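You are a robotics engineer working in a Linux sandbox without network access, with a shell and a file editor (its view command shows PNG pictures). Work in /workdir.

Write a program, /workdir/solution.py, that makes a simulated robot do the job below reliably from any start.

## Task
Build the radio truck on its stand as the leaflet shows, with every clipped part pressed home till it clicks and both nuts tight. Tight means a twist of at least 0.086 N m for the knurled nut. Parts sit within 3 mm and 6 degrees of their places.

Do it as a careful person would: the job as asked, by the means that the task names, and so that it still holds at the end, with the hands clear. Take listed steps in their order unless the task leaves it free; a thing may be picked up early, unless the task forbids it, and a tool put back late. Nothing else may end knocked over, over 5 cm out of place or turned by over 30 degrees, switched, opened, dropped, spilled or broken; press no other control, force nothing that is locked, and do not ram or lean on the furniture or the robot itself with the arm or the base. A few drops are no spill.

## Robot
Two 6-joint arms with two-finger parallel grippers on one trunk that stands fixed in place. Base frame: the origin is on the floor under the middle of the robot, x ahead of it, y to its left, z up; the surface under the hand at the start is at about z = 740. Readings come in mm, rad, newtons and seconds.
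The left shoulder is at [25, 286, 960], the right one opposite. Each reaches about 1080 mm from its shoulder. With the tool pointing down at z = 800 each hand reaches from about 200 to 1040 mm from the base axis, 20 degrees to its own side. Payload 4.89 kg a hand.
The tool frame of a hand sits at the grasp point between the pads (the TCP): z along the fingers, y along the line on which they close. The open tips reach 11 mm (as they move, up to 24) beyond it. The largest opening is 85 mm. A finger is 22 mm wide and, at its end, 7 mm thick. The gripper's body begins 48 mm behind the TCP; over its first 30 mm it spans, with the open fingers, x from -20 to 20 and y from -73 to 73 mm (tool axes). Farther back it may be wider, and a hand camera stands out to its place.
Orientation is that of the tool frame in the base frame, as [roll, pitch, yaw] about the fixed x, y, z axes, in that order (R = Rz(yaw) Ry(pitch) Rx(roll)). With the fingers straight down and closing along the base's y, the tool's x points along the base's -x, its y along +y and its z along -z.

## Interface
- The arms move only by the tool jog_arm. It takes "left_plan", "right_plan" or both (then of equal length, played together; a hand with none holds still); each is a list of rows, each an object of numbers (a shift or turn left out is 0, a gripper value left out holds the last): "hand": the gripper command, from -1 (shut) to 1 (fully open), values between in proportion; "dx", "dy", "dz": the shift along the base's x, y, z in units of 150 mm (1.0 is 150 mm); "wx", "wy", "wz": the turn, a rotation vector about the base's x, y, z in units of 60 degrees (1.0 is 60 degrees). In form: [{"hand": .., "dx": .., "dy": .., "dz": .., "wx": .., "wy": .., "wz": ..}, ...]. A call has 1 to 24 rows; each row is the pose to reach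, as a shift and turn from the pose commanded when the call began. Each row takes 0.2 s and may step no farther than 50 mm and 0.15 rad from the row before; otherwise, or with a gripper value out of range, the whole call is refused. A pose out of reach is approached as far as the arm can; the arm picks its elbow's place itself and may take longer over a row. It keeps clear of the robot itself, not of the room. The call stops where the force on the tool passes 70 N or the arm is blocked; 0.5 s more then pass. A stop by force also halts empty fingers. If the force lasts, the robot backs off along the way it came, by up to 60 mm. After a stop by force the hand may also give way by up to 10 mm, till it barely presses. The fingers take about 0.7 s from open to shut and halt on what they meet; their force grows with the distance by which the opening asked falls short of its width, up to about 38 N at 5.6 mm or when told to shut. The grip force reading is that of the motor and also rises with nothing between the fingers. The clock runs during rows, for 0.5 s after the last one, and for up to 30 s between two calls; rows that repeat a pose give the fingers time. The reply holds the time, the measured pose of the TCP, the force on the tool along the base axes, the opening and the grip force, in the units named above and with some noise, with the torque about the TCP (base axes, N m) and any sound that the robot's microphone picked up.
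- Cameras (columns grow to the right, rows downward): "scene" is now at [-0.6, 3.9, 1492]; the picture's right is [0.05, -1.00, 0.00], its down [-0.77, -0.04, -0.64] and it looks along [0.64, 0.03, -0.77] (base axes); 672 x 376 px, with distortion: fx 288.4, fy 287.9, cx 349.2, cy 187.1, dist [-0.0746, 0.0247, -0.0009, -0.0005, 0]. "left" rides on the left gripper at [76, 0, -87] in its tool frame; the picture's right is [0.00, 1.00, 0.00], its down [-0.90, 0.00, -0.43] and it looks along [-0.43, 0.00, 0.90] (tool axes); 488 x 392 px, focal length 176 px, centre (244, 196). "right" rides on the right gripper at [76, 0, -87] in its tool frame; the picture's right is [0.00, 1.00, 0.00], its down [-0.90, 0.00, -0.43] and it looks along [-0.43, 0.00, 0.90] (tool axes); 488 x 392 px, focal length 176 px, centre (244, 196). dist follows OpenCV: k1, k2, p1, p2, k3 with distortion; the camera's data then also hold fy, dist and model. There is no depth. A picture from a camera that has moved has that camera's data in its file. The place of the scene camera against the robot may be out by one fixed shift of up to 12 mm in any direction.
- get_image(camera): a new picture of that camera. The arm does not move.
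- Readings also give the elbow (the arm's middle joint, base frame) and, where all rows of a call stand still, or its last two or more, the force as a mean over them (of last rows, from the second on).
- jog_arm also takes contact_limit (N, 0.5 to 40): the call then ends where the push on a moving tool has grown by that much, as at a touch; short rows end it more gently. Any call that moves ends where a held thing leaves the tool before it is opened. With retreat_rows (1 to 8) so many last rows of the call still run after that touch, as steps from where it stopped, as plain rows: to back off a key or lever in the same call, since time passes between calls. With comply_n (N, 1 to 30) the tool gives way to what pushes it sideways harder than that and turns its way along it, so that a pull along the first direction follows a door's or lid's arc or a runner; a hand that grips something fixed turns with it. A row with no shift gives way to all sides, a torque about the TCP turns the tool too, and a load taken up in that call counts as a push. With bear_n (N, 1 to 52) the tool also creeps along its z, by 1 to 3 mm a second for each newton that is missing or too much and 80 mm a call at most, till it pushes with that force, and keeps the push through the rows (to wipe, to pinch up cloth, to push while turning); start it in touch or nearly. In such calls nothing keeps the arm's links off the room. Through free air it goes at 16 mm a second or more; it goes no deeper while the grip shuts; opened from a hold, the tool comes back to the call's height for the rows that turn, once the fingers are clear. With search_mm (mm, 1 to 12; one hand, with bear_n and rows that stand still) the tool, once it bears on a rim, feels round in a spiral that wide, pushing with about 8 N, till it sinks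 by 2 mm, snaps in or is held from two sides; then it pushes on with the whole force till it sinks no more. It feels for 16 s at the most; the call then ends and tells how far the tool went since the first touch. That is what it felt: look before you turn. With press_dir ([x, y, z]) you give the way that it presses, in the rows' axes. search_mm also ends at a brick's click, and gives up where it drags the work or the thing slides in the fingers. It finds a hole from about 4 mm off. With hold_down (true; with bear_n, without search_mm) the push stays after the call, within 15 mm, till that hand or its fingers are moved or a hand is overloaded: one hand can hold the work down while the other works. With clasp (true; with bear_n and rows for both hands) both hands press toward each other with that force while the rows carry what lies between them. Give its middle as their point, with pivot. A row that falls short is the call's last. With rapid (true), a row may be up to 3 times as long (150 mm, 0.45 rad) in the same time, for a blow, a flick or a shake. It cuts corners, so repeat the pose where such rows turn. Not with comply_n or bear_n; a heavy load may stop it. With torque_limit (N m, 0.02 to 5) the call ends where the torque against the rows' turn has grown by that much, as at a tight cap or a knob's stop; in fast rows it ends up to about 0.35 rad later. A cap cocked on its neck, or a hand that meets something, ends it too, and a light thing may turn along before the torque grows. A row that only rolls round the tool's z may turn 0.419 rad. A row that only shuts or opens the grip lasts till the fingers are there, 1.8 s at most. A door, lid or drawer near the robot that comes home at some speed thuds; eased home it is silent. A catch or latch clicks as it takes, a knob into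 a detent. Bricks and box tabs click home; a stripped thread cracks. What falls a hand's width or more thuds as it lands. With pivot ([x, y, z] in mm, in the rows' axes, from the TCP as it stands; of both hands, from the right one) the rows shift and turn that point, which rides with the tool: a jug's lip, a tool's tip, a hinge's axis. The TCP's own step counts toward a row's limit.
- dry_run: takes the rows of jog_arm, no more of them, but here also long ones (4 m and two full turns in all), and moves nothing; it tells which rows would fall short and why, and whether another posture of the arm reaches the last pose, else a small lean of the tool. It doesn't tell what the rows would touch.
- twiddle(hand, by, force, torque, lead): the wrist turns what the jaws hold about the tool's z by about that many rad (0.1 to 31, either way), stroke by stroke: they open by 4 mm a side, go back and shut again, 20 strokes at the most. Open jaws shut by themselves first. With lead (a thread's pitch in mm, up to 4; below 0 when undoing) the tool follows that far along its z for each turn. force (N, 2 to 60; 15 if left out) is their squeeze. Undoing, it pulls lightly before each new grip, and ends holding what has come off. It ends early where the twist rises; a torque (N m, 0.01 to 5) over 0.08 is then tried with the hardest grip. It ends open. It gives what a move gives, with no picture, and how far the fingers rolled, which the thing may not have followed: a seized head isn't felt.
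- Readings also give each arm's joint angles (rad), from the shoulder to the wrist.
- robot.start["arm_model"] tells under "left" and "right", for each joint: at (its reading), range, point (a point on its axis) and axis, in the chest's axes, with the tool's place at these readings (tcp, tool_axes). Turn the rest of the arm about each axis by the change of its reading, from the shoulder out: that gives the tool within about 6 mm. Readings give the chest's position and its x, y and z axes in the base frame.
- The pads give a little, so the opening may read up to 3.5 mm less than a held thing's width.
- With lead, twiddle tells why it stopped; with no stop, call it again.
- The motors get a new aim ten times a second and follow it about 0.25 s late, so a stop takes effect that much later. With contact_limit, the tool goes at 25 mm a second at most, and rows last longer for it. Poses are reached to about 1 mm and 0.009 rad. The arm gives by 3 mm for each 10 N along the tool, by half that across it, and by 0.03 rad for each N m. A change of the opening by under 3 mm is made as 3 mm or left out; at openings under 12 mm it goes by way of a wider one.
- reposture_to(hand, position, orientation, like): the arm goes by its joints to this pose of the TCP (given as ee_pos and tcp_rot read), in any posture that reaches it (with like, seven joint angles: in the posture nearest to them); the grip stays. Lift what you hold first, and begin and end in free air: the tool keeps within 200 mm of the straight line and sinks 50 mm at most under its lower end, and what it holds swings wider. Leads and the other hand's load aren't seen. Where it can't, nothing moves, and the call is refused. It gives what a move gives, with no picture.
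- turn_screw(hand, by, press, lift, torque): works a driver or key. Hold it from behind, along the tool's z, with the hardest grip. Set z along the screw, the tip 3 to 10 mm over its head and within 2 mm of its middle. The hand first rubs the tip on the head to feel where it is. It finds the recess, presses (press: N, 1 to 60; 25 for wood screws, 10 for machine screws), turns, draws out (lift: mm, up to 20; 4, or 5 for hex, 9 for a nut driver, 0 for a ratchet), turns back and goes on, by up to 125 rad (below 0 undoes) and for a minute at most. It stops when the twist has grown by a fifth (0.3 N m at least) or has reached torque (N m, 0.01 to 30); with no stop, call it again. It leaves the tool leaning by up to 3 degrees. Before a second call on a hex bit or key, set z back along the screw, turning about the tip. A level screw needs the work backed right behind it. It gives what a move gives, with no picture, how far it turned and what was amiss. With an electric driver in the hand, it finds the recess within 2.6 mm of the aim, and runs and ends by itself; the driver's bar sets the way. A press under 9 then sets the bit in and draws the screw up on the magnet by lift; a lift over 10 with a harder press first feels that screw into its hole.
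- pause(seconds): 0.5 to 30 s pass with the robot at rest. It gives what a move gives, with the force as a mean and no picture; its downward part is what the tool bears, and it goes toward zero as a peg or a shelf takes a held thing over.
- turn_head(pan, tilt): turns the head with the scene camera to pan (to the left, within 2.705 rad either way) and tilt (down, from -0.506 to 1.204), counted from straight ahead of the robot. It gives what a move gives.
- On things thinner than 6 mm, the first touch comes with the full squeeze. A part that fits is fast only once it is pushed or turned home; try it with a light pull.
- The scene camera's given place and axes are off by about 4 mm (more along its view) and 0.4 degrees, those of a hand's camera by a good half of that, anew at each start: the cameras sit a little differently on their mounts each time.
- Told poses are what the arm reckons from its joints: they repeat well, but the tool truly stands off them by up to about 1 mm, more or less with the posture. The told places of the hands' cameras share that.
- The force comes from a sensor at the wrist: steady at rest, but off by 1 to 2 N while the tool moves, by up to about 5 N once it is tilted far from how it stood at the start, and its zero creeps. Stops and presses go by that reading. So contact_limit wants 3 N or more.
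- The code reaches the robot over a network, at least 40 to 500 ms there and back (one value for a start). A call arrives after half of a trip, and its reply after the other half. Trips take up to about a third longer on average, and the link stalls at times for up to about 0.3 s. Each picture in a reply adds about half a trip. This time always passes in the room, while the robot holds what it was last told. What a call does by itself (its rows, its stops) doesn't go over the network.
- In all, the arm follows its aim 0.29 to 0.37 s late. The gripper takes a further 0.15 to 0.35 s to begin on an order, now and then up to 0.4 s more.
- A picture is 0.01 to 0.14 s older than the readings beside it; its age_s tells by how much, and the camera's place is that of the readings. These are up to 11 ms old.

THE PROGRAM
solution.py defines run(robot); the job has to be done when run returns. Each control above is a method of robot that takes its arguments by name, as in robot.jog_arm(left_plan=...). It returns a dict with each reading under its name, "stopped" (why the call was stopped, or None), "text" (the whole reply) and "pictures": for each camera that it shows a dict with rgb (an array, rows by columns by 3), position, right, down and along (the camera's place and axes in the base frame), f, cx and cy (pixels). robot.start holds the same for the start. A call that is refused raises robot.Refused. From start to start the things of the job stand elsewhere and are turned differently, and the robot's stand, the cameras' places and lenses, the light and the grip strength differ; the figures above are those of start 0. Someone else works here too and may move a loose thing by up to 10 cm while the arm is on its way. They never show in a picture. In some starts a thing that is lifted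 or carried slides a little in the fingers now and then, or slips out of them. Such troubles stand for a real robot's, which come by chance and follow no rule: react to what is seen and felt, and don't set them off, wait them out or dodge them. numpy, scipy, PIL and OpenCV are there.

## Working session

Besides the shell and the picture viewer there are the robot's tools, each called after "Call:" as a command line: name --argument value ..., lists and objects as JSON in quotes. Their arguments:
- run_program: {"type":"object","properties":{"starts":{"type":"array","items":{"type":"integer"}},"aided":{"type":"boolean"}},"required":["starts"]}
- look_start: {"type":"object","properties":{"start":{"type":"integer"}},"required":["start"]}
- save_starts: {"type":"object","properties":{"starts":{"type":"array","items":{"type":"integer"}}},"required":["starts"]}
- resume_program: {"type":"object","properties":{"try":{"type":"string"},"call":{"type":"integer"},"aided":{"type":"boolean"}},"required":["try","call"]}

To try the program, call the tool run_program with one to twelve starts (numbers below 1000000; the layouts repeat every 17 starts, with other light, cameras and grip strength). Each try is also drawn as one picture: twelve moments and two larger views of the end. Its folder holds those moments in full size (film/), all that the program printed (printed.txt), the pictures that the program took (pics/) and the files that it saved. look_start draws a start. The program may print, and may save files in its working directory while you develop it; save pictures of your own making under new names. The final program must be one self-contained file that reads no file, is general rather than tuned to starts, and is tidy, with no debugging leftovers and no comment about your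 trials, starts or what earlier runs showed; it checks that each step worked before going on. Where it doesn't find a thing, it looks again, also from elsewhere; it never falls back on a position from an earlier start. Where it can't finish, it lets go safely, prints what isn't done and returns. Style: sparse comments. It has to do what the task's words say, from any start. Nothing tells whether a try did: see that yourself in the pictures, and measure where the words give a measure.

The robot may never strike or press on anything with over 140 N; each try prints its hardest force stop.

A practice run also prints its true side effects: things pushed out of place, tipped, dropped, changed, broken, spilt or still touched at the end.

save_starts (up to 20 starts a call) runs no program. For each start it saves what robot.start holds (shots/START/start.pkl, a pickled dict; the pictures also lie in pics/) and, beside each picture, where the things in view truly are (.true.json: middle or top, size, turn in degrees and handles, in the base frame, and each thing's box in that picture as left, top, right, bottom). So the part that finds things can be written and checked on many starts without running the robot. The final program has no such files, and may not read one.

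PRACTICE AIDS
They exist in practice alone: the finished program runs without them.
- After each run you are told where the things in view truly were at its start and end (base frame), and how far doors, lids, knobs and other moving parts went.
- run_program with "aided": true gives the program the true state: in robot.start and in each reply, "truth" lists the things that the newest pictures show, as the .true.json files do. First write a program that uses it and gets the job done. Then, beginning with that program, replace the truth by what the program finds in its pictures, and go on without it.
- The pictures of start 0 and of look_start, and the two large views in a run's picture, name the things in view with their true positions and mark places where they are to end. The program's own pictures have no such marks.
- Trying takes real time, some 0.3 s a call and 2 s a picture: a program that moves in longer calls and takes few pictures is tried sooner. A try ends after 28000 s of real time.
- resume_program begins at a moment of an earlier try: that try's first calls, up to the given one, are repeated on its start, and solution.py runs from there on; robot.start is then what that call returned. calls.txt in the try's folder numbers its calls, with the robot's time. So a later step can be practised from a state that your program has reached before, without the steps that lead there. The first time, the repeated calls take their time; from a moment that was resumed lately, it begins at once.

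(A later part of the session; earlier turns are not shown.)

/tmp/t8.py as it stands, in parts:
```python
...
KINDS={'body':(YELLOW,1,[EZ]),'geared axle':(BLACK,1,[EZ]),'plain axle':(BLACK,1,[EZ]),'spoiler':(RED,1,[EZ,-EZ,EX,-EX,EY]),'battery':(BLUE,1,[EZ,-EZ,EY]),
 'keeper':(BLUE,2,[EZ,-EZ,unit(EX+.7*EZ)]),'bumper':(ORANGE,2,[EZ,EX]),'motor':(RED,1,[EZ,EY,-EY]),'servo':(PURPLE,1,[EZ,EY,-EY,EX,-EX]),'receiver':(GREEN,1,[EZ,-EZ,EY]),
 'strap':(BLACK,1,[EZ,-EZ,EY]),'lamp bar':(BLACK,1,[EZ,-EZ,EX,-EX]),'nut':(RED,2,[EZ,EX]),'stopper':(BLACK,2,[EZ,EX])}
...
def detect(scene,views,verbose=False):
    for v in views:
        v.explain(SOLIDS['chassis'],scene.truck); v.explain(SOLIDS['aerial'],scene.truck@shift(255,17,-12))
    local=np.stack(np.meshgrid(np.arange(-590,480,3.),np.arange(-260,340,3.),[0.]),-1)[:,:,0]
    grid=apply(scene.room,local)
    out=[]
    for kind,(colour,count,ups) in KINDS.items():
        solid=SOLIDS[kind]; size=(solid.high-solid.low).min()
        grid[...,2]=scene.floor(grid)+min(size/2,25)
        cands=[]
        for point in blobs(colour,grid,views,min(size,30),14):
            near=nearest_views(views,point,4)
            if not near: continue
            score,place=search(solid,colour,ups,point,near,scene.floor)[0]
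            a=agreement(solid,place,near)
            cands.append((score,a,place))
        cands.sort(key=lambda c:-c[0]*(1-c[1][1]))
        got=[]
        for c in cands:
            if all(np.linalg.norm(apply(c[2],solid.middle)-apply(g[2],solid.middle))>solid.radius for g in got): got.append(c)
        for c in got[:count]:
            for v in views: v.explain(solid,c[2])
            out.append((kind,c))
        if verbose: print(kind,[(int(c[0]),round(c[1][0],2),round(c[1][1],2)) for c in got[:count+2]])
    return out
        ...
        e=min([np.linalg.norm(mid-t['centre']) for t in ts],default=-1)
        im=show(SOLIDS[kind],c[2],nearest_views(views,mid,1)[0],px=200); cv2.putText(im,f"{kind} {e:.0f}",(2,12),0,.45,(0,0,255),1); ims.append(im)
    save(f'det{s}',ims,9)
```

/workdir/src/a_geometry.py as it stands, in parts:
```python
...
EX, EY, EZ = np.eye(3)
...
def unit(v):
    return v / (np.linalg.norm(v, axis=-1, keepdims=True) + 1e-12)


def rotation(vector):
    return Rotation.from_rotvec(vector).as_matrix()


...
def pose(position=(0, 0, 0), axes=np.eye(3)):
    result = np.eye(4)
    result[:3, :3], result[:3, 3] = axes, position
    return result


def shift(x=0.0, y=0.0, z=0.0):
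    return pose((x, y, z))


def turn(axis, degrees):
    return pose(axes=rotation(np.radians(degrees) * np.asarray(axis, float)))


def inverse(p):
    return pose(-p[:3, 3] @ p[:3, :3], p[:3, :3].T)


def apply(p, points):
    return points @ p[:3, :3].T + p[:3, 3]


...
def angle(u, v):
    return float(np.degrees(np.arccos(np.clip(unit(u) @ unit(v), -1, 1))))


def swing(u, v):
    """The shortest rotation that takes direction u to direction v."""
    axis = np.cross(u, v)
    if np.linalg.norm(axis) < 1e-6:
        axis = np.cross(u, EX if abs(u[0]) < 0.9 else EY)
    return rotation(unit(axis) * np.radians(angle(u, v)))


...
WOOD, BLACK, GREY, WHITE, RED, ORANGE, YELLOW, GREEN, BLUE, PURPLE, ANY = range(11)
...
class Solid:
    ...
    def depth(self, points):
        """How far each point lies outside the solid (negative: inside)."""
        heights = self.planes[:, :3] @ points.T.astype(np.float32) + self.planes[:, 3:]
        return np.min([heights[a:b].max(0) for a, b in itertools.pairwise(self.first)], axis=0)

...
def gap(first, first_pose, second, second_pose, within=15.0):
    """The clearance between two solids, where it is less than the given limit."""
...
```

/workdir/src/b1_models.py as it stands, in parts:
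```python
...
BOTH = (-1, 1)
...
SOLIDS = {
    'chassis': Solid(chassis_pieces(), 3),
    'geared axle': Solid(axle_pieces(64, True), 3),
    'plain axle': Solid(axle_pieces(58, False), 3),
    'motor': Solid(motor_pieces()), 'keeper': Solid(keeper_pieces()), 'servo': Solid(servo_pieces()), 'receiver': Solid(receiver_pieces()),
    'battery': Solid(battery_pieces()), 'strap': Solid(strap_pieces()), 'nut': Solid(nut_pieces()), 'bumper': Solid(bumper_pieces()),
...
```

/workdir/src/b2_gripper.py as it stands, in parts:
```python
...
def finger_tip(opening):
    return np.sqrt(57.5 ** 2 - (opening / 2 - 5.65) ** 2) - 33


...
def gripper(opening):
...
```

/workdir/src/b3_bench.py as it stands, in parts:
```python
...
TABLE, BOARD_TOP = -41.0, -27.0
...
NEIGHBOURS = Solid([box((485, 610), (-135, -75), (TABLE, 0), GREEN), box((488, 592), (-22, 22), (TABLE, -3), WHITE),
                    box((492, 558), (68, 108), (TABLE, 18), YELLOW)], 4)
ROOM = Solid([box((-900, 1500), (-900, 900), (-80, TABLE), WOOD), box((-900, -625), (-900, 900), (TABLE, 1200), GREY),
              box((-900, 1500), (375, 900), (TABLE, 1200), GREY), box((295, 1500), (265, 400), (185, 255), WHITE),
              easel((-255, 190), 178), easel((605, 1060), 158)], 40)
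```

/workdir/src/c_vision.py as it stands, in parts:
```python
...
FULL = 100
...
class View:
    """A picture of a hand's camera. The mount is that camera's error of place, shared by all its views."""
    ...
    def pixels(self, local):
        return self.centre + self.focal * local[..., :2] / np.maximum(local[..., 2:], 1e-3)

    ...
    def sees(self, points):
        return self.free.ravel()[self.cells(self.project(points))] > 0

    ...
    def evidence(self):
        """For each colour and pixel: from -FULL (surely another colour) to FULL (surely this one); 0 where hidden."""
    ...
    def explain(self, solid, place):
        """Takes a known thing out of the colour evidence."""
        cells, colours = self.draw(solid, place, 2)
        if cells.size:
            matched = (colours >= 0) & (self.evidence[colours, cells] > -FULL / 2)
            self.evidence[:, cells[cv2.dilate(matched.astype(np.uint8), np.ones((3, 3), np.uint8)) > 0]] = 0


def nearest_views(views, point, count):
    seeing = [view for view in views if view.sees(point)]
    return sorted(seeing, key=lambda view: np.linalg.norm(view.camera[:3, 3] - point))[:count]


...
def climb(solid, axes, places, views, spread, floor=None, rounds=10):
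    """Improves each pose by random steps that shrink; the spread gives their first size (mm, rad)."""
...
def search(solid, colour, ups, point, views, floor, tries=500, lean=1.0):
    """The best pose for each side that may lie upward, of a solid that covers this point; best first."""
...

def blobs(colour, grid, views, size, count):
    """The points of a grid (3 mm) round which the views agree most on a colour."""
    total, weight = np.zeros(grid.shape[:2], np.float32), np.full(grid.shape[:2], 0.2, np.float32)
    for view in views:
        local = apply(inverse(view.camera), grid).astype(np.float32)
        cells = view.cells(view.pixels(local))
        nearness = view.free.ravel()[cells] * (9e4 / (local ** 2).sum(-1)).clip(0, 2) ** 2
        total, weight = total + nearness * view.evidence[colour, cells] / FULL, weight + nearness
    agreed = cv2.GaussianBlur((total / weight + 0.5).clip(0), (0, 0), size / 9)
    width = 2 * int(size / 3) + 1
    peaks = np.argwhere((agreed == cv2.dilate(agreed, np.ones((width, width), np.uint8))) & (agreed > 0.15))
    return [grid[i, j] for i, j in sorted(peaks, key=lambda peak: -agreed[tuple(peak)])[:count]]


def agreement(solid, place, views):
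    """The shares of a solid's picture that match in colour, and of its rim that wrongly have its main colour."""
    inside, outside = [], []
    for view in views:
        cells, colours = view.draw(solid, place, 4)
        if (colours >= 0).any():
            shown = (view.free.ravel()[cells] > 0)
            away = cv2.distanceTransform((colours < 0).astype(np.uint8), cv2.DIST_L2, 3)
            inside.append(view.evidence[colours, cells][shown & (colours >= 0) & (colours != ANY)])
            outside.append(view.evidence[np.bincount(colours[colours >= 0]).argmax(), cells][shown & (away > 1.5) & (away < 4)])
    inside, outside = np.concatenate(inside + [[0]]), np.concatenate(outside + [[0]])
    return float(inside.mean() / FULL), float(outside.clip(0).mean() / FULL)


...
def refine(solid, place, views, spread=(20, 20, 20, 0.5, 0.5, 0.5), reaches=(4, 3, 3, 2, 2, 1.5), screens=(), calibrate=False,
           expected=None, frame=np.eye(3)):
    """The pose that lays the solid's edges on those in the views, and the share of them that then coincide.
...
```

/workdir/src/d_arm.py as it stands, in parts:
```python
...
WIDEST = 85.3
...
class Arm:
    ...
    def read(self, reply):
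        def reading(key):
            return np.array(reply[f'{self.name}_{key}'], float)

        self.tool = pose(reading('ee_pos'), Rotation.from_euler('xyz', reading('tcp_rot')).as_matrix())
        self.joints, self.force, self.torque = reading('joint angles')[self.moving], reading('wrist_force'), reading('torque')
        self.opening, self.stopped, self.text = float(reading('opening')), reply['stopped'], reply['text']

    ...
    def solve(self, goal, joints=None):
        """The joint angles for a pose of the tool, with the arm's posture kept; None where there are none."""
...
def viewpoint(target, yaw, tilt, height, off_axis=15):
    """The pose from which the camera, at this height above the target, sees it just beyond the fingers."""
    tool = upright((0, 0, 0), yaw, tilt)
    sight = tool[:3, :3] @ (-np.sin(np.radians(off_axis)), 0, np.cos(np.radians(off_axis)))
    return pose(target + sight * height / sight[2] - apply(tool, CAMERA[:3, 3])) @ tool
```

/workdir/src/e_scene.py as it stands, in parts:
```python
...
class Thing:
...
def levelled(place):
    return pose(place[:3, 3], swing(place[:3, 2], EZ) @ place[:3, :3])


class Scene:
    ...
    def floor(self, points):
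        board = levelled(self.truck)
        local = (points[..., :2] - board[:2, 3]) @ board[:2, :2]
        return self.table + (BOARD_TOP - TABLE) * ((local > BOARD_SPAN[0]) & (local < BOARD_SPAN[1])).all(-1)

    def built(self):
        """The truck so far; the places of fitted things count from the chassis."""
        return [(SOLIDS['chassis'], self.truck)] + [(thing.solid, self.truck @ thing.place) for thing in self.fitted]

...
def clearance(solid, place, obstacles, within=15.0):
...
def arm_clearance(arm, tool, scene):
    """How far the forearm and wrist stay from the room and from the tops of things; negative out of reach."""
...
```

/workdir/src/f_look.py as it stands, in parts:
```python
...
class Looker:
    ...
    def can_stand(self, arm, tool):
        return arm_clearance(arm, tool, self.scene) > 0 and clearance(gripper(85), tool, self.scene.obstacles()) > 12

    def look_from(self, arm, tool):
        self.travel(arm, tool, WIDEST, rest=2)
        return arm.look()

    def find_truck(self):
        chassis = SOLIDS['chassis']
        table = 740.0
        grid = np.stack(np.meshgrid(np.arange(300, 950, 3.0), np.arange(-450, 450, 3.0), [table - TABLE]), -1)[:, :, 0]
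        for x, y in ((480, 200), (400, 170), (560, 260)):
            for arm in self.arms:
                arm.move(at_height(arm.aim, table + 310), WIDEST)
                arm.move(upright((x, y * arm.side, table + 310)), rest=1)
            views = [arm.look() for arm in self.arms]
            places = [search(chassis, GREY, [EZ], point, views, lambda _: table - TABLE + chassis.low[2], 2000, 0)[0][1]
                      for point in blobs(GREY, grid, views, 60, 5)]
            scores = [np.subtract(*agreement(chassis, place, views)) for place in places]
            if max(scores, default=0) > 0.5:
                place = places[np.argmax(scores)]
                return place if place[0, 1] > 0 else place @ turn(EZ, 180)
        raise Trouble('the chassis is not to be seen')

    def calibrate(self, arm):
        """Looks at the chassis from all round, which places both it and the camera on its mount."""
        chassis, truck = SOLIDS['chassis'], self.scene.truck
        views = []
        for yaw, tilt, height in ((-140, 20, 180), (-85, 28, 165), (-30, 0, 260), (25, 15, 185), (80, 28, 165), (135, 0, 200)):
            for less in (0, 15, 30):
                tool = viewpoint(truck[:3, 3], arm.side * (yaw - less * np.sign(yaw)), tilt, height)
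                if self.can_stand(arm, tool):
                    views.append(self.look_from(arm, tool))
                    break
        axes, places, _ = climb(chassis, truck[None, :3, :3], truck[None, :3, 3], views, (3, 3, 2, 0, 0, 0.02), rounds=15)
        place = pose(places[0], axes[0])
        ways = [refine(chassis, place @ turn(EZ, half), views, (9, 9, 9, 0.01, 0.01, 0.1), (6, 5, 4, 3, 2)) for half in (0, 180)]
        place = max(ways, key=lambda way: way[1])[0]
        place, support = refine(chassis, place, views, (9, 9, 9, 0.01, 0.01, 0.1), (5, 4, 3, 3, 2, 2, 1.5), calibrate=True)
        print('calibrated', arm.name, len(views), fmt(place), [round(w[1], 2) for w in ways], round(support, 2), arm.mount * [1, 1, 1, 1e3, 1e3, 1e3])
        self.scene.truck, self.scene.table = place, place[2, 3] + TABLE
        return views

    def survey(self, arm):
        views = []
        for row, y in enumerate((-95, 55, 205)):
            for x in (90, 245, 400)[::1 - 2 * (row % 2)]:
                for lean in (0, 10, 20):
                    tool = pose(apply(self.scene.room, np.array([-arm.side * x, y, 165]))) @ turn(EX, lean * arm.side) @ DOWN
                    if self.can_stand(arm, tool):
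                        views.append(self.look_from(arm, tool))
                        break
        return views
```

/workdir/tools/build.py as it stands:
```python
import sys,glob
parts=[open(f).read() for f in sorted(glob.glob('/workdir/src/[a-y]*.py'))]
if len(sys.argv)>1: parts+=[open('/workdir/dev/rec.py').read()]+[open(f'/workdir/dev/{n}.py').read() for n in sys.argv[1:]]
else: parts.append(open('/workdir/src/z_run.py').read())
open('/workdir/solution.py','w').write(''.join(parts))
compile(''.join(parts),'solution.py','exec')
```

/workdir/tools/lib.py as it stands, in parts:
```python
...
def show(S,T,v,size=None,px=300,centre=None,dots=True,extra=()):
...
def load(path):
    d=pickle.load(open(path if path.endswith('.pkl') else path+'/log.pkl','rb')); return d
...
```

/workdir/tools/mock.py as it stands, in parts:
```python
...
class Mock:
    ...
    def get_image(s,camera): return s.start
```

View /workdir/v/a.png

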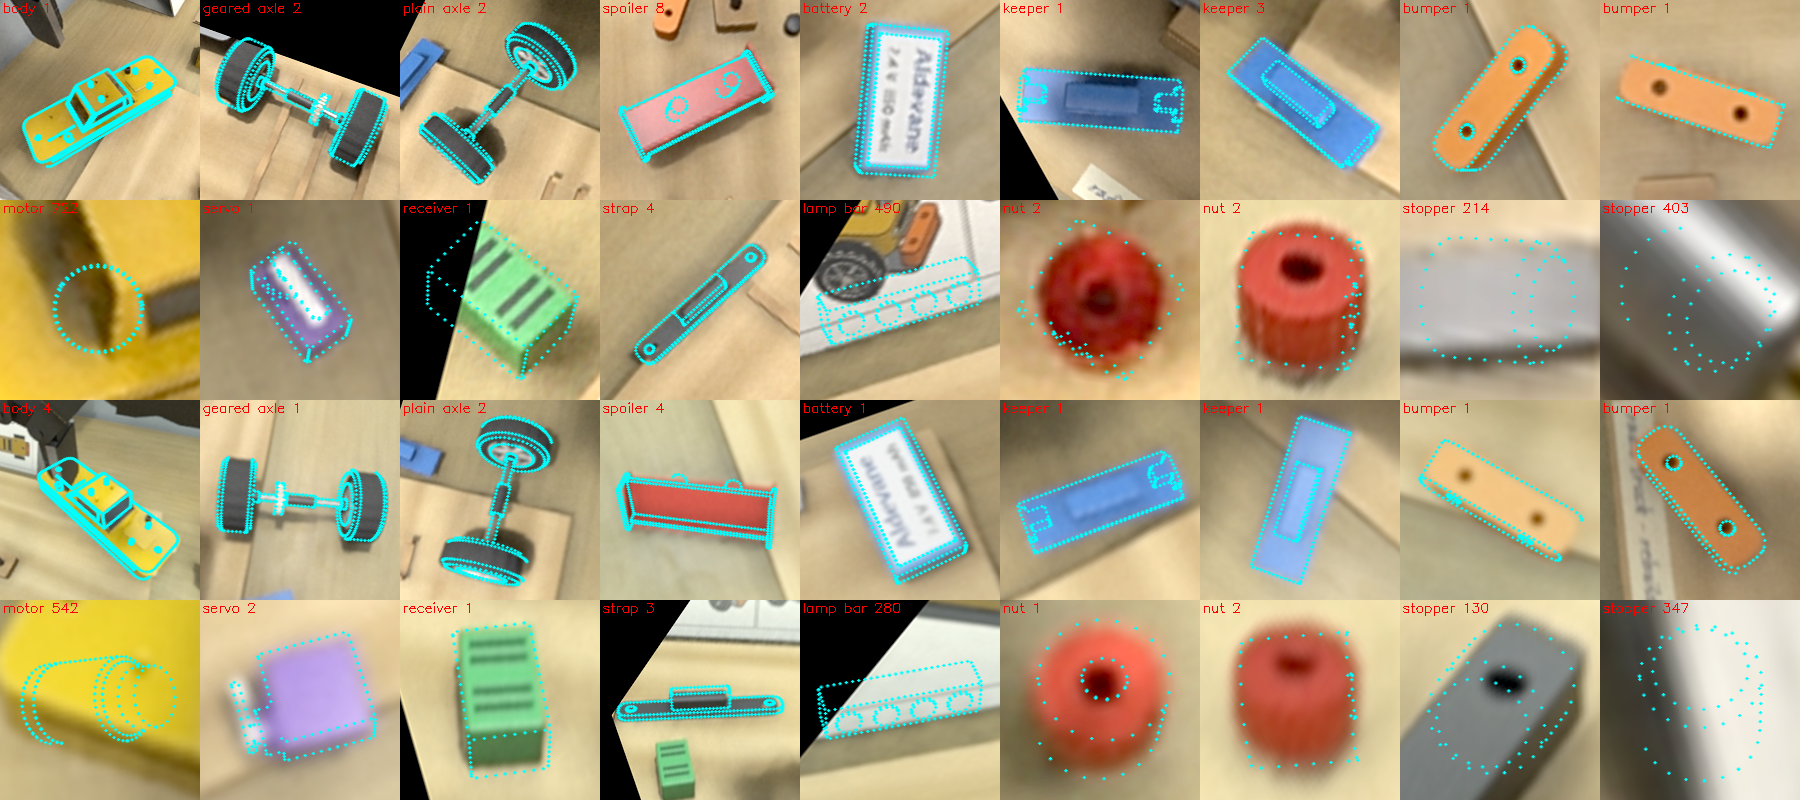

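```bash
cd /workdir; python - <<'E'
s=open('src/c_vision.py').read()
old=s[s.index("def blobs("):s.index("def agreement(")]
new='''def blobs(colour, grid, views, size, count, allowed=True):
    """The points of a grid (3 mm) where the views agree most on a patch of this colour and size."""
    total, weight = np.zeros(grid.shape[:2], np.float32), np.full(grid.shape[:2], 0.2, np.float32)
    for view in views:
        local = apply(inverse(view.camera), grid).astype(np.float32)
        cells = view.cells(view.pixels(local))
        nearness = view.free.ravel()[cells] * (9e4 / (local ** 2).sum(-1)).clip(0, 2) ** 2
        total, weight = total + nearness * view.evidence[colour, cells] / FULL, weight + nearness
    agreed = (total / weight + 0.5).clip(0)
    agreed = (cv2.GaussianBlur(agreed, (0, 0), size / 9) - 0.8 * cv2.GaussianBlur(agreed, (0, 0), size / 3)) * allowed
    width = 2 * int(size / 3) + 1
    peaks = np.argwhere((agreed == cv2.dilate(agreed, np.ones((width, width), np.uint8))) & (agreed > 0.08))
    return [grid[i, j] for i, j in sorted(peaks, key=lambda peak: -agreed[tuple(peak)])[:count]]


'''
s=s.replace(old,new)
s=s.replace("    seeing = [view for view in views if view.sees(point)]\n","    seeing = [view for view in views if view.sees(point + 12 * np.array([EX, -EX, EY, -EY])).all()]\n")
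open('src/c_vision.py','w').write(s)
s=open('/tmp/t8.py').read()
s=s.replace("'motor':(RED,","'motor':(GREY,")
s=s.replace("    out=[]\n","""    out=[]
    flat=(local+[0,0,TABLE+8]).reshape(-1,3)
    allowed=((ROOM.depth(flat)>3)&(NEIGHBOURS.depth(flat)>0)).reshape(grid.shape[:2])&((abs(local[...,:2])>(138,34)).any(-1))
""",1).replace("min(size,30),14)","min(size,30),count+6,allowed)").replace("-c[0]*(1-c[1][1])","-c[0]*(1-2*c[1][1])")
s=s.replace("if verbose: print(kind,[(int(c[0]),round(c[1][0],2),round(c[1][1],2)) for c in got[:count+2]])","if verbose: print(kind,*[f'{c[0]*(1-2*c[1][1]):.0f}' for c in got[:count+1]],end='; ')")
s=s.replace("        im=show(","        if e>5 or e<0: print('  ERR',kind,round(e),np.round(c[1],2))\n        im=show(")
open('/tmp/t8.py','w').write(s)
E
(python /tmp/t8.py 0 1 2 3 > /tmp/o1 &  python /tmp/t8.py 4 5 6 7 > /tmp/o2; wait; cat /tmp/o1 /tmp/o2)
```

```text
body 10531 -2983; geared axle 2378 1845; plain axle 2225 211; spoiler 1766 -91; battery 927 635; keeper 1449 1331 0; bumper 920 906 0; motor 389 1; servo 262 2; receiver 387 0; strap 691 359; lamp bar 320 241; nut 144 93 0; stopper 55 42 41; time 17.0866436958313
  ERR spoiler 7 [0.88 0.18]
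  ERR strap 6 [0.66 0.01]
  ERR stopper 104 [0.43 0.21]
body 10464 -32; geared axle 2437 1826; plain axle 2189 -531; spoiler 1349 -96; battery 1105 582; keeper 1345 1329 -1; bumper 960 833 0; motor 405 144; servo 525 0; receiver 352 0; strap 744 355; lamp bar 358 242; nut 164 134 1; stopper 70 48 44; time 15.650891065597534
  ERR spoiler 5 [0.86 0.26]
  ERR lamp bar -1 [0.65 0.02]
  ERR stopper 371 [0.56 0.31]
body 9623 -695; geared axle 2084 1287; plain axle 1693 -141; spoiler 2422 -127; battery 1329 618; keeper 1392 1342 -15; bumper 881 781 0; motor 462 142; servo 519 0; receiver 261 0; strap 489 180; lamp bar 375 177; nut 156 135 0; stopper 48 44 41; time 16.134771585464478
  ERR strap 8 [0.76 0.19]
  ERR lamp bar -1 [0.51 0.  ]
  ERR stopper 287 [0.36 0.14]
body 10676 -493; geared axle 2442 1035; plain axle 1356 177; spoiler 1828 -93; battery 1332 685; keeper 1377 1360 -21; bumper 898 835 0; motor 345 128; servo 496 0; receiver 377 0; strap 725 310; lamp bar 368 245; nut 164 110 0; stopper 42 39 31; time 15.99731159210205
  ERR spoiler 7 [0.87 0.17]
  ERR lamp bar -1 [0.48 0.  ]
  ERR stopper 130 [0.4 0.2]
  ERR stopper 178 [0.48 0.24]
body 10306 -851; geared axle 2307 1150; plain axle 1593 376; spoiler 1258 -3; battery 1205 804; keeper 1435 1310 -11; bumper 1004 895 122; motor 301 122; servo 495 19; receiver 353 0; strap 688 449; lamp bar 437 242; nut 138 76 0; stopper 57 47 46; time 16.824427843093872
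  ERR spoiler 6 [0.89 0.28]
body 10303 190; geared axle 2490 2121; plain axle 2226 208; spoiler 1873 -151; battery 1190 847; keeper 1511 1392 0; bumper 918 762 196; motor 322 129; servo 562 8; receiver 308 0; strap 508 199; lamp bar 335 240; nut 151 80 78; stopper 58 49 48; time 15.828850030899048
  ERR spoiler 12 [0.72 0.12]
  ERR nut 122 [0.39 0.  ]
  ERR stopper 237 [0.46 0.14]
  ERR stopper 208 [0.42 0.19]
body 12084 -170; geared axle 2722 1457; plain axle 1833 -4; spoiler 1540 0; battery 1354 688; keeper 1326 1318 -4; bumper 953 713 0; motor 424 133; servo 397 9; receiver 349 0; strap 753 398; lamp bar 354 263; nut 131 122 0; stopper 102 89 43; time 16.537647008895874
  ERR spoiler 9 [0.91 0.17]
body 11889 146; geared axle 2198 1139; plain axle 1520 169; spoiler 1402 -1; battery 1282 802; keeper 1428 1426 -2; bumper 861 714 0; motor 408 124; servo 483 1; receiver 468 0; strap 660 522; lamp bar 314 275; nut 139 119 0; stopper 84 70 65; time 16.040767192840576
  ERR lamp bar 263 [0.65 0.08]
  ERR stopper 203 [0.66 0.18]
```

```bash
cd /workdir; cat > /tmp/t9.py <<'E'
import pickle
for s in range(8):
    d=pickle.load(open(f'/workdir/runs/009_start{s}/log.pkl','rb'))
    truth={}
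    for e in d['log']:
        for t in e['truth'] or []: truth[t['name'],tuple(t['centre'])]=t
    print(s,[ (n[:5],[int(x) for x in c],t['size'],t['yaw'],t['tilt']) for (n,c),t in truth.items() if any(k in n for k in ('spoi','lamp','light','aer','ante'))])
print({n for n,c in truth})
print([t for (n,c),t in truth.items() if 'chassis' in n])
E
python /tmp/t9.py; head -20 runs/009_start0/calls.txt; ls runs/009_start0
```

```text
0 [('spoil', [567, -285, 771], [34.0, 92.0, 34.0], 113.0, 0), ('lamp ', [579, -430, 746], [12.0, 50.0, 12.0], 144.0, 90)]
1 [('spoil', [641, -389, 771], [34.0, 92.0, 34.0], 158.0, 0)]
2 [('spoil', [834, -328, 757], [34.0, 92.0, 34.0], -9.0, 0)]
3 [('spoil', [712, -342, 771], [34.0, 92.0, 34.0], -169.0, 0)]
4 [('spoil', [725, -240, 771], [34.0, 92.0, 34.0], -135.0, 0), ('lamp ', [814, -13, 760], [12.0, 50.0, 12.0], -169.0, 0)]
5 [('spoil', [575, -95, 758], [34.0, 92.0, 34.0], 73.0, 45), ('lamp ', [738, -108, 760], [12.0, 50.0, 12.0], -74.0, 0)]
6 [('spoil', [470, -200, 771], [34.0, 92.0, 34.0], -67.0, 0), ('lamp ', [509, -55, 760], [12.0, 50.0, 12.0], -49.0, 0)]
7 [('spoil', [464, -378, 765], [34.0, 92.0, 34.0], 109.0, 60), ('lamp ', [491, -279, 760], [12.0, 50.0, 12.0], 87.0, 0)]
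{'truck body', 'truck motor', 'knurled nut', 'axle keeper', 'spoiler', 'battery strap', 'plain axle', 'receiver', 'lamp bar', 'post stopper', 'steering servo', 'geared axle', 'bumper', 'battery pack'}
[]
1 1.1 s jog_arm
2 2.9 s jog_arm
3 4.2 s jog_arm
4 6.1 s jog_arm
5 6.6 s get_image
6 7.3 s get_image
7 10.0 s jog_arm
8 15.2 s jog_arm
9 15.6 s get_image
10 19.0 s jog_arm
11 19.5 s get_image
12 23.1 s jog_arm
13 23.6 s get_image
14 27.0 s jog_arm
15 27.5 s get_image
16 30.9 s jog_arm
17 31.3 s get_image
18 34.7 s jog_arm
19 35.1 s get_image
20 41.0 s jog_arm
calls.txt
film
film.png
log.pkl
pics
printed.txt
solution.py
```

```bash
cd /workdir; cat > src/b4_parts.py <<'E'


# ---------------------------------------------------------------- how each kind of part may lie, and where it is taken

Kind = collections.namedtuple('Kind', 'colour count ups round_about pinches')
# The jaws close along the axis to the width; the fingertips go about so deep past the point.
Pinch = collections.namedtuple('Pinch', 'axis width point depth cost', defaults=(0,))


def leaning(degrees, toward=EX):
    return np.cos(np.radians(degrees)) * EZ + np.sin(np.radians(degrees)) * toward


KINDS = {
    'body': Kind(YELLOW, 1, [EZ], None, [Pinch(EY, 56, (0, 0, 18), 12)]),
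    'geared axle': Kind(BLACK, 1, [EZ], 'y', [Pinch(EY, 24.7, (0, 51.6 * side, 20), 4) for side in BOTH]),
    'plain axle': Kind(BLACK, 1, [EZ], 'y', [Pinch(EY, 18.7, (0, 48.6 * side, 20), 4) for side in BOTH]),
    'spoiler': Kind(RED, 1, [EZ, leaning(45), leaning(-45), -EZ], None, [Pinch(EX, 30, (0, 0, 22), 7)]),
    'battery': Kind(BLUE, 1, [EZ, -EZ, EY], 'half', [Pinch(EY, 32, (0, 0, 3), 6)]),
    'keeper': Kind(BLUE, 2, [EZ, leaning(55), leaning(125), -EZ], 'half', [Pinch(EY, 32, (0, 0, 7), 3)]),
    'bumper': Kind(ORANGE, 2, [EZ, EX], 'half', [Pinch(EY, 58, (0, 0, 2), 5), Pinch(EX, 17, (0, 0, 2), 5)]),
    'motor': Kind(GREY, 1, [EZ, EY, -EY], 'y', [Pinch(EY, 42, (0, 0, 0), 5)]),
    'servo': Kind(PURPLE, 1, [EZ, EY, -EY, EX, -EX], None, [Pinch(EY, 12, (0, 0, -1), 7)]),
    'receiver': Kind(GREEN, 1, [EZ, EY, -EZ], 'half', [Pinch(EY, 16, (0, 0, 2), 4)]),
    'strap': Kind(BLACK, 1, [EZ, EY, -EZ], 'half', [Pinch(EY, 7, (0, 0, 8), 3.5)]),
    'lamp bar': Kind(BLACK, 1, [EZ, EX, -EX, -EZ], None, [Pinch(EY, 50, (0, 0, 1), 4)]),
    'nut': Kind(RED, 2, [EZ, EX], 'z', [Pinch(EY, 15.6, (0, 0, 2), 3)]),
    'stopper': Kind(BLACK, 2, [EZ, EX], 'z', [Pinch(EY, 14, (0, 0, 2), 5)]),
    'aerial': Kind(None, 1, [EZ], 'z', [Pinch(EY, 7, (0, 0, 9), 5)]),
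}
AERIAL_HOLDER = shift(255, 17, -12)

# The leaflet's order: the part, its place on the chassis, and how far it slides down in touch with its seat.
Step = collections.namedtuple('Step', 'kind seat entry force')
DECK = 42.0 + 2
STEPS = [
    Step('motor', shift(-68, 0, 14), 14, 20),
    Step('geared axle', shift(-88, 0, 14.3), 18, 10),
    Step('plain axle', shift(85, 0, 14.3), 18, 10),
    Step('keeper', shift(-88, 0, 28), 13, 20),
    Step('keeper', shift(85, 0, 28), 13, 20),
    Step('receiver', shift(55, 15, 8), 6, 20),
    Step('servo', shift(55, -16, 15), 6, 20),
    Step('battery', shift(-8, 0, 9), 8, 10),
    Step('strap', shift(-8, 0, 18), 16, 10),
    Step('nut', shift(-47, 0, 27.3), 12, 5),
    Step('nut', shift(31, 0, 27.3), 12, 5),
    Step('bumper', shift(-129, 0, 8), 10, 20),
    Step('bumper', shift(129, 0, 8), 10, 20),
    Step('body', shift(0, 0, DECK), 30, 10),
    Step('stopper', shift(-106, 0, DECK + 6.7), 10, 20),
    Step('stopper', shift(104, 0, DECK + 6.7), 10, 20),
    Step('aerial', shift(66, 27, DECK + 10), 9, 20),
    Step('lamp bar', shift(4, 0, DECK + 35), 8, 20),
    Step('spoiler', shift(-76, 0, DECK), 8, 20),
]
E
cat > src/g_find.py <<'E'


# ---------------------------------------------------------------- finding the loose parts

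def normalised(kind, place):
    """A part that is round about its y is taken to lie with its z as nearly upward as can be."""
    if KINDS[kind].round_about == 'y' and angle(abs(place[:3, 1]), EZ) > 5:
        x = unit(np.cross(place[:3, 1], EZ))
        return pose(place[:3, 3], np.c_[x, place[:3, 1], np.cross(x, place[:3, 1])])
    return place


def bench_grid(scene, around=None):
    """Points over the bench, or over a patch of it, and which of them a loose part may cover."""
    low, high = np.array([-590.0, -260]), np.array([480.0, 340])
    if around is not None:
        middle = apply(inverse(scene.room), around)[:2]
        low, high = middle - 135, middle + 135
    local = np.stack(np.meshgrid(np.arange(low[0], high[0], 3), np.arange(low[1], high[1], 3), [TABLE + 8]), -1)[:, :, 0]
    flat = local.reshape(-1, 3)
    allowed = (ROOM.depth(flat) > 3) & (NEIGHBOURS.depth(flat) > 0) & (abs(flat[:, :2]) > (138, 34)).any(1)
    return apply(scene.room, local), allowed.reshape(local.shape[:2])


def candidates(kind, scene, views, around=None):
    """Places where a part of this kind may lie, likeliest first, each with its merit."""
    solid, (colour, count, ups, _, _) = SOLIDS[kind], KINDS[kind]
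    size = min((solid.high - solid.low).min(), 30)
    grid, allowed = bench_grid(scene, around)
    grid[..., 2] = scene.floor(grid) + size / 2
    found = []
    for point in blobs(colour, grid, views, size, count + 6, allowed):
        if near := nearest_views(views, point, 4):
            score, place = search(solid, colour, ups, point, near, scene.floor)[0]
            found.append((score * (1 - 2 * agreement(solid, place, near)[1]), Thing(kind, normalised(kind, place))))
    distinct = []
    for merit, thing in sorted(found, key=lambda entry: -entry[0]):
        if merit > 0 and all(np.linalg.norm(thing.middle - other.middle) > solid.radius for _, other in distinct):
            distinct.append((merit, thing))
    return distinct


def take_stock(scene, views, wanted):
    """Finds so many of each kind, large things first, so that small ones are not mistaken for pieces of them."""
    scene.loose = [Thing('aerial', scene.truck @ AERIAL_HOLDER)] * wanted['aerial']
    for view in views:
        for solid, place in scene.built() + [(thing.solid, thing.place) for thing in scene.loose]:
            view.explain(solid, place)
    for kind in KINDS:
        for _, thing in candidates(kind, scene, views)[:wanted[kind]] if wanted[kind] and kind != 'aerial' else ():
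            scene.loose.append(thing)
            for view in views:
                view.explain(thing.solid, thing.place)


def rested(thing, scene, views, screens):
    """The pose refined by its edges; where the part lies flat, with that as a further hint."""
    solid = thing.solid
    place, support = refine(solid, thing.place, views, (4, 4, 4, 0.15, 0.15, 0.3), screens=screens)
    place = normalised(thing.kind, place)
    up = min(np.vstack([np.eye(3), -np.eye(3)]), key=lambda axis: angle(place[:3, :3] @ axis, EZ))
    flat = pose(place[:3, 3], swing(place[:3, :3] @ up, EZ) @ place[:3, :3])
    corners = apply(flat, solid.corners)
    drop = corners[:, 2].min() - scene.floor(apply(flat, solid.middle))
    if angle(place[:3, :3] @ up, EZ) < 3 + 80 / solid.radius and abs(drop) < 3:
        level = refine(solid, shift(z=-drop) @ flat, views, (4, 4, 0.3, 0.002, 0.002, 0.3), (3, 2, 2, 1.5), screens)
        if level[1] > support - 0.03:
            return level
    return place, support


def identify(thing, scene, views):
    """Tells from close views which way up and round the part lies; returns the pose, its agreement and its support."""
    solid, kind = thing.solid, KINDS[thing.kind]
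    screens = [(other, place) for other, place in scene.obstacles(thing)[2:] if np.linalg.norm(apply(place, other.middle) - thing.middle) < other.radius + 90]
    places = [thing.place]
    if kind.colour is not None:
        guesses = search(solid, kind.colour, kind.ups, thing.middle, views, scene.floor, 1000)
        places += [place for score, place in guesses if score > 0.7 * guesses[0][0]][:6]
        if kind.round_about in (None, 'y'):
            places += [pose(apply(place, solid.middle)) @ turn(EZ, 180) @ pose(-place[:3, :3] @ solid.middle, place[:3, :3]) for place in places[:3]]
    fits = []
    for place in places:
        place, support = rested(Thing(thing.kind, place), scene, views, screens)
        fits.append((place, np.subtract(*agreement(solid, place, views)), support))
    return sorted(fits, key=lambda fit: -fit[2] - 0.3 * fit[1])
E
cat > src/h_grasp.py <<'E'


# ---------------------------------------------------------------- choosing a grasp

# The tool's pose counts from the part.
Grasp = collections.namedtuple('Grasp', 'tool width cost')
Plan = collections.namedtuple('Plan', 'arm grasp start end opening cost')


@functools.cache
def grasps(kind):
    found = []
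    for axis, width, point, depth, cost in KINDS[kind].pinches:
        for side, degrees, less, slide in itertools.product(BOTH, range(0, 360, 10), (0, 2, 4), (0, -2.5, 2.5, -5, 5)):
            along = rotation(axis * np.radians(degrees)) @ (EX if axis[2] else -EZ)
            axes = np.c_[np.cross(side * axis, along), side * axis, along]
            tool = pose(point + axes @ (slide, 0, depth - less - finger_tip(width)), axes)
            found.append(Grasp(tool, width, cost + 0.4 * less + 0.15 * abs(slide)))
    return found


def equivalents(kind, place):
    count = {'half': 2, 'z': 12}.get(KINDS[kind].round_about, 1)
    places = [place @ turn(EZ, 360 * k / count) for k in range(count)]
    return places + [place @ turn(EZ, 180)] * (kind == 'plain axle')


def tilt(tool):
    return angle(tool[:3, 2], -EZ)


def stance_cost(arm, tool, width, opening, scene, obstacles, retreat):
    """What speaks against gripping here and leaving along the retreat; infinite where the hand does not fit."""
    room = 5.0
    for back, spread in ((0, opening), (0, width), (12, opening), (30, opening), (55, opening)):
        room = clearance(gripper(round(spread)), pose(back * retreat) @ tool, obstacles, room)
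        if room < 0.4:
            return np.inf
    if min(arm_clearance(arm, pose(back * retreat) @ tool, scene) for back in (0, 90)) < 0:
        return np.inf
    return 2.5 / room + 0.1 * arm.solve(tool)[5] ** 2


def plan_move(arms, scene, thing, ends, most_tilt=25, end_weight=1.0):
    """The best way to take a thing and to bring it to one of these poses; None where there is none."""
    obstacles = scene.obstacles(thing)
    options = []
    for index, grasp in enumerate(grasps(thing.kind)):
        for start in equivalents(thing.kind, thing.place):
            tilts = tilt(start @ grasp.tool), tilt(ends[0] @ grasp.tool)
            if tilts[0] < 66 and tilts[1] <= most_tilt + 0.1:
                for arm in arms:
                    across = max(0, arm.side * (scene.truck[1, 3] - thing.middle[1])) / 100
                    options.append((grasp.cost + (tilts[0] / 25) ** 2 + end_weight * tilts[1] / 8 + across, arm, index, start))

    @functools.cache
    def best_end(arm, index):
        tool, width, _ = grasps(thing.kind)[index]
        if gap(gripper(round(width + 3)), tool, thing.solid, np.eye(4)) < 0.5:
            return np.inf, None
        return min(((stance_cost(arm, end @ tool, width, width + 5, scene, obstacles, EZ), end) for end in ends), key=lambda entry: entry[0])

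    best = Plan(None, None, None, None, None, np.inf)
    for cost, arm, index, start in sorted(options, key=lambda option: option[0]):
        if cost + 1.5 > best.cost:
            break
        grasp = grasps(thing.kind)[index]
        tool = start @ grasp.tool
        for spare, price in ((14, 0), (7, 1.5)):
            opening = min(grasp.width + spare, WIDEST)
            first = cost + price + stance_cost(arm, tool, grasp.width, opening, scene, obstacles, -tool[:3, 2])
            if first < best.cost and gap(gripper(round(opening)), grasp.tool, thing.solid, np.eye(4)) > 1:
                last, end = best_end(arm, index)
                best = min(best, Plan(arm, grasp, start, end, opening, first + last), key=lambda plan: plan.cost)
                break
    return best if best.arm else None
E
python - <<'E'
s=open('/workdir/src/f_look.py').read()
old=s[s.index("        axes, places, _ = climb(chassis, truck[None"):s.index("    def survey(")]
new='''        fits = []
        for half in (0, 180):
            arm.mount[:] = 0
            fits.append((*refine(chassis, truck @ turn(EZ, half), views, (9, 9, 1, 0.001, 0.001, 0.1), (9, 9, 7, 6, 5, 4, 4, 3, 3, 2, 2, 1.5),
                                 calibrate=True), arm.mount.copy()))
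        place, support, arm.mount[:] = max(fits, key=lambda fit: fit[1])
        note('calibrated', arm.name, fmt(place), [round(fit[1], 2) for fit in fits])
        self.scene.truck, self.scene.room, self.scene.table = place, levelled(place), place[2, 3] + TABLE
        return views

'''
s=s.replace(old,new)
s+='''
    def close_views(self, arm, thing):
        """Up to three views of a thing, from well apart."""
        height = 135 + 0.6 * thing.solid.radius
        yaws = []
        for lean, more in ((22, 0), (10, 30), (0, 70)):
            for yaw in sorted(range(-180, 180, 15), key=lambda yaw: min(abs(yaw + arm.side * 20 - k) for k in (-110, 0, 110))):
                tool = viewpoint(thing.middle, yaw, lean, height + more)
                if len(yaws) < 3 and all(abs((yaw - other + 180) % 360 - 180) > 70 for other, _ in yaws) and self.can_stand(arm, tool):
                    yaws.append((yaw, tool))
        tools = sorted((tool for _, tool in yaws), key=lambda tool: arm.solve(tool)[5])
        return [self.look_from(arm, tool) for tool in (tools if arm.joints[5] < 0 else tools[::-1])]
'''
open('/workdir/src/f_look.py','w').write(s)
s=open('/workdir/src/f_look.py').read()
s=s.replace("        table = 740.0\n","        table = 740.0\n")
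open('/workdir/src/f_look.py','w').write(s)
E
cat > dev/rec.py <<'E'


import pickle, time, traceback, os, json
np.set_printoptions(precision=2, suppress=True, linewidth=170)
LOG = []
NOTES = open('notes.txt', 'w')
def fmt(T): return f"{T[:3,3].round(1)} {Rotation.from_matrix(T[:3,:3]).as_euler('xyz',True).round(1)}"
def note(*a): print(f'[{COUNT[0]}]', *a, file=NOTES, flush=True)
COUNT = [0]
class Proxy:
    def __init__(self, robot): self.r = robot; self.start = robot.start; self.Refused = robot.Refused
    def __getattr__(self, name):
        f = getattr(self.r, name)
        def call(**kw):
            reply = f(**kw); COUNT[0] += 1
            if name != 'get_image':
                extra = {k: v for k, v in kw.items() if not k.endswith('_plan')}
                lines = [l for l in reply['text'].split('\n') if not l.startswith(('left_', 'right_', 'time', 'chest', 'head'))]
                if extra or reply['stopped'] or reply.get('sound'): note('   ', name, extra, '->', reply['stopped'], '|', ' '.join(lines)[:400])
            return reply
        return call
def _look(self, tag=''):
    reply = self.robot.get_image(camera=self.name)
    view = View(reply['pictures'][self.name], self.mount, self.tool, self.opening)
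    view.index = len(LOG)
    LOG.append(dict(hand=self.name, pic=reply['pictures'][self.name], tool=self.tool, opening=self.opening, tag=tag, truth=reply.get('truth'), joints=self.joints, call=COUNT[0]))
    return view
Arm.look = _look
def dump(k=None, **extra):
    if k is not None and k.scene is not None: extra.update(mount={a.name: a.mount for a in k.arms}, truck=k.scene.truck)
    pickle.dump(dict(log=LOG, **extra), open('log.pkl', 'wb'))
def checkpoint(k, name, **extra):
    st = dict(call=COUNT[0], start={key: v for key, v in k.arms[0].robot.start.items() if key != 'pictures'}, truck=k.scene.truck, room=k.scene.room, table=k.scene.table,
              loose=[(t.kind, t.place) for t in k.scene.loose], fitted=[(t.kind, t.place) for t in k.scene.fitted],
              arms=[{f: getattr(a, f) for f in ('mount', 'aim', 'tool', 'joints', 'opening')} for a in k.arms], **extra)
    pickle.dump(st, open(f'cp_{name}.pkl', 'wb')); note('checkpoint', name)
def restore(cls, robot, path):
    st = pickle.load(open(path, 'rb')); COUNT[0] = st['call']
    robot.start = st['start']; k = cls(robot)
    k.scene = Scene(st['truck']); k.scene.room, k.scene.table = st['room'], st['table']
    k.scene.loose = [Thing(*t) for t in st['loose']]; k.scene.fitted = [Thing(*t) for t in st['fitted']]
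    for a, f in zip(k.arms, st['arms']): a.__dict__.update(f)
    return k, st
E
cat > dev/e1.py <<'E'
def run(robot):
    robot=Proxy(robot); k=Looker(robot)
    try:
        k.scene=Scene(k.find_truck())
        k.scene.loose.append(Thing('aerial',k.scene.truck@AERIAL_HOLDER))
        views=[]
        for a in k.arms[::-1]:
            views+=k.calibrate(a)+k.survey(a)
        take_stock(k.scene,views,{n:kind.count for n,kind in KINDS.items()})
        checkpoint(k,'stock')
        close=[]
        for t in sorted(k.scene.loose,key=lambda t:-t.middle[1]):
            arm=k.arms[0 if t.middle[1]>k.scene.truck[1,3] else 1]
            vs=k.close_views(arm,t); close.append((t.kind,t.place,[v.index for v in vs]))
            fits=identify(t,k.scene,vs)
            note(t.kind,len(vs),fmt(t.place),*[f'\n      {fmt(f[0])} {f[1]:.2f} {f[2]:.2f}' for f in fits[:3]])
            t.place=fits[0][0]
        checkpoint(k,'close',close=close)
    finally:
        dump(k); print(len(LOG),time.process_time())
E
python tools/build.py e1; cat tools/mock.py
```

```text
import pickle,numpy as np
from scipy.spatial.transform import Rotation as R_
class Mock:
    class Refused(Exception): pass
    def __init__(s,k):
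        s.start=pickle.load(open(f'/workdir/shots/{k}/start.pkl','rb')); s.r=dict(s.start); s.calls=0; s.rows=0
    def jog_arm(s,**kw):
        s.calls+=1
        for h in ('left','right'):
            if h+'_plan' in kw:
                rows=kw[h+'_plan']; assert 1<=len(rows)<=24; s.rows+=len(rows); pp=np.zeros(3); pw=R_.identity()
                for r in rows:
                    p=np.array([r['dx'],r['dy'],r['dz']])*150; w=R_.from_rotvec(np.array([r['wx'],r['wy'],r['wz']])*np.pi/3)
                    assert np.linalg.norm(p-pp)<=50 and (w*pw.inv()).magnitude()<=.15; pp,pw=p,w
                s.r[h+'_ee_pos']=np.array(s.r[h+'_ee_pos'])+p; s.r[h+'_tcp_rot']=(w*R_.from_euler('xyz',s.r[h+'_tcp_rot'])).as_euler('xyz')
                if 'hand' in r: s.r[h+'_opening']=42.65*(r['hand']+1)
        return s.r
    def get_image(s,camera): return s.start
```

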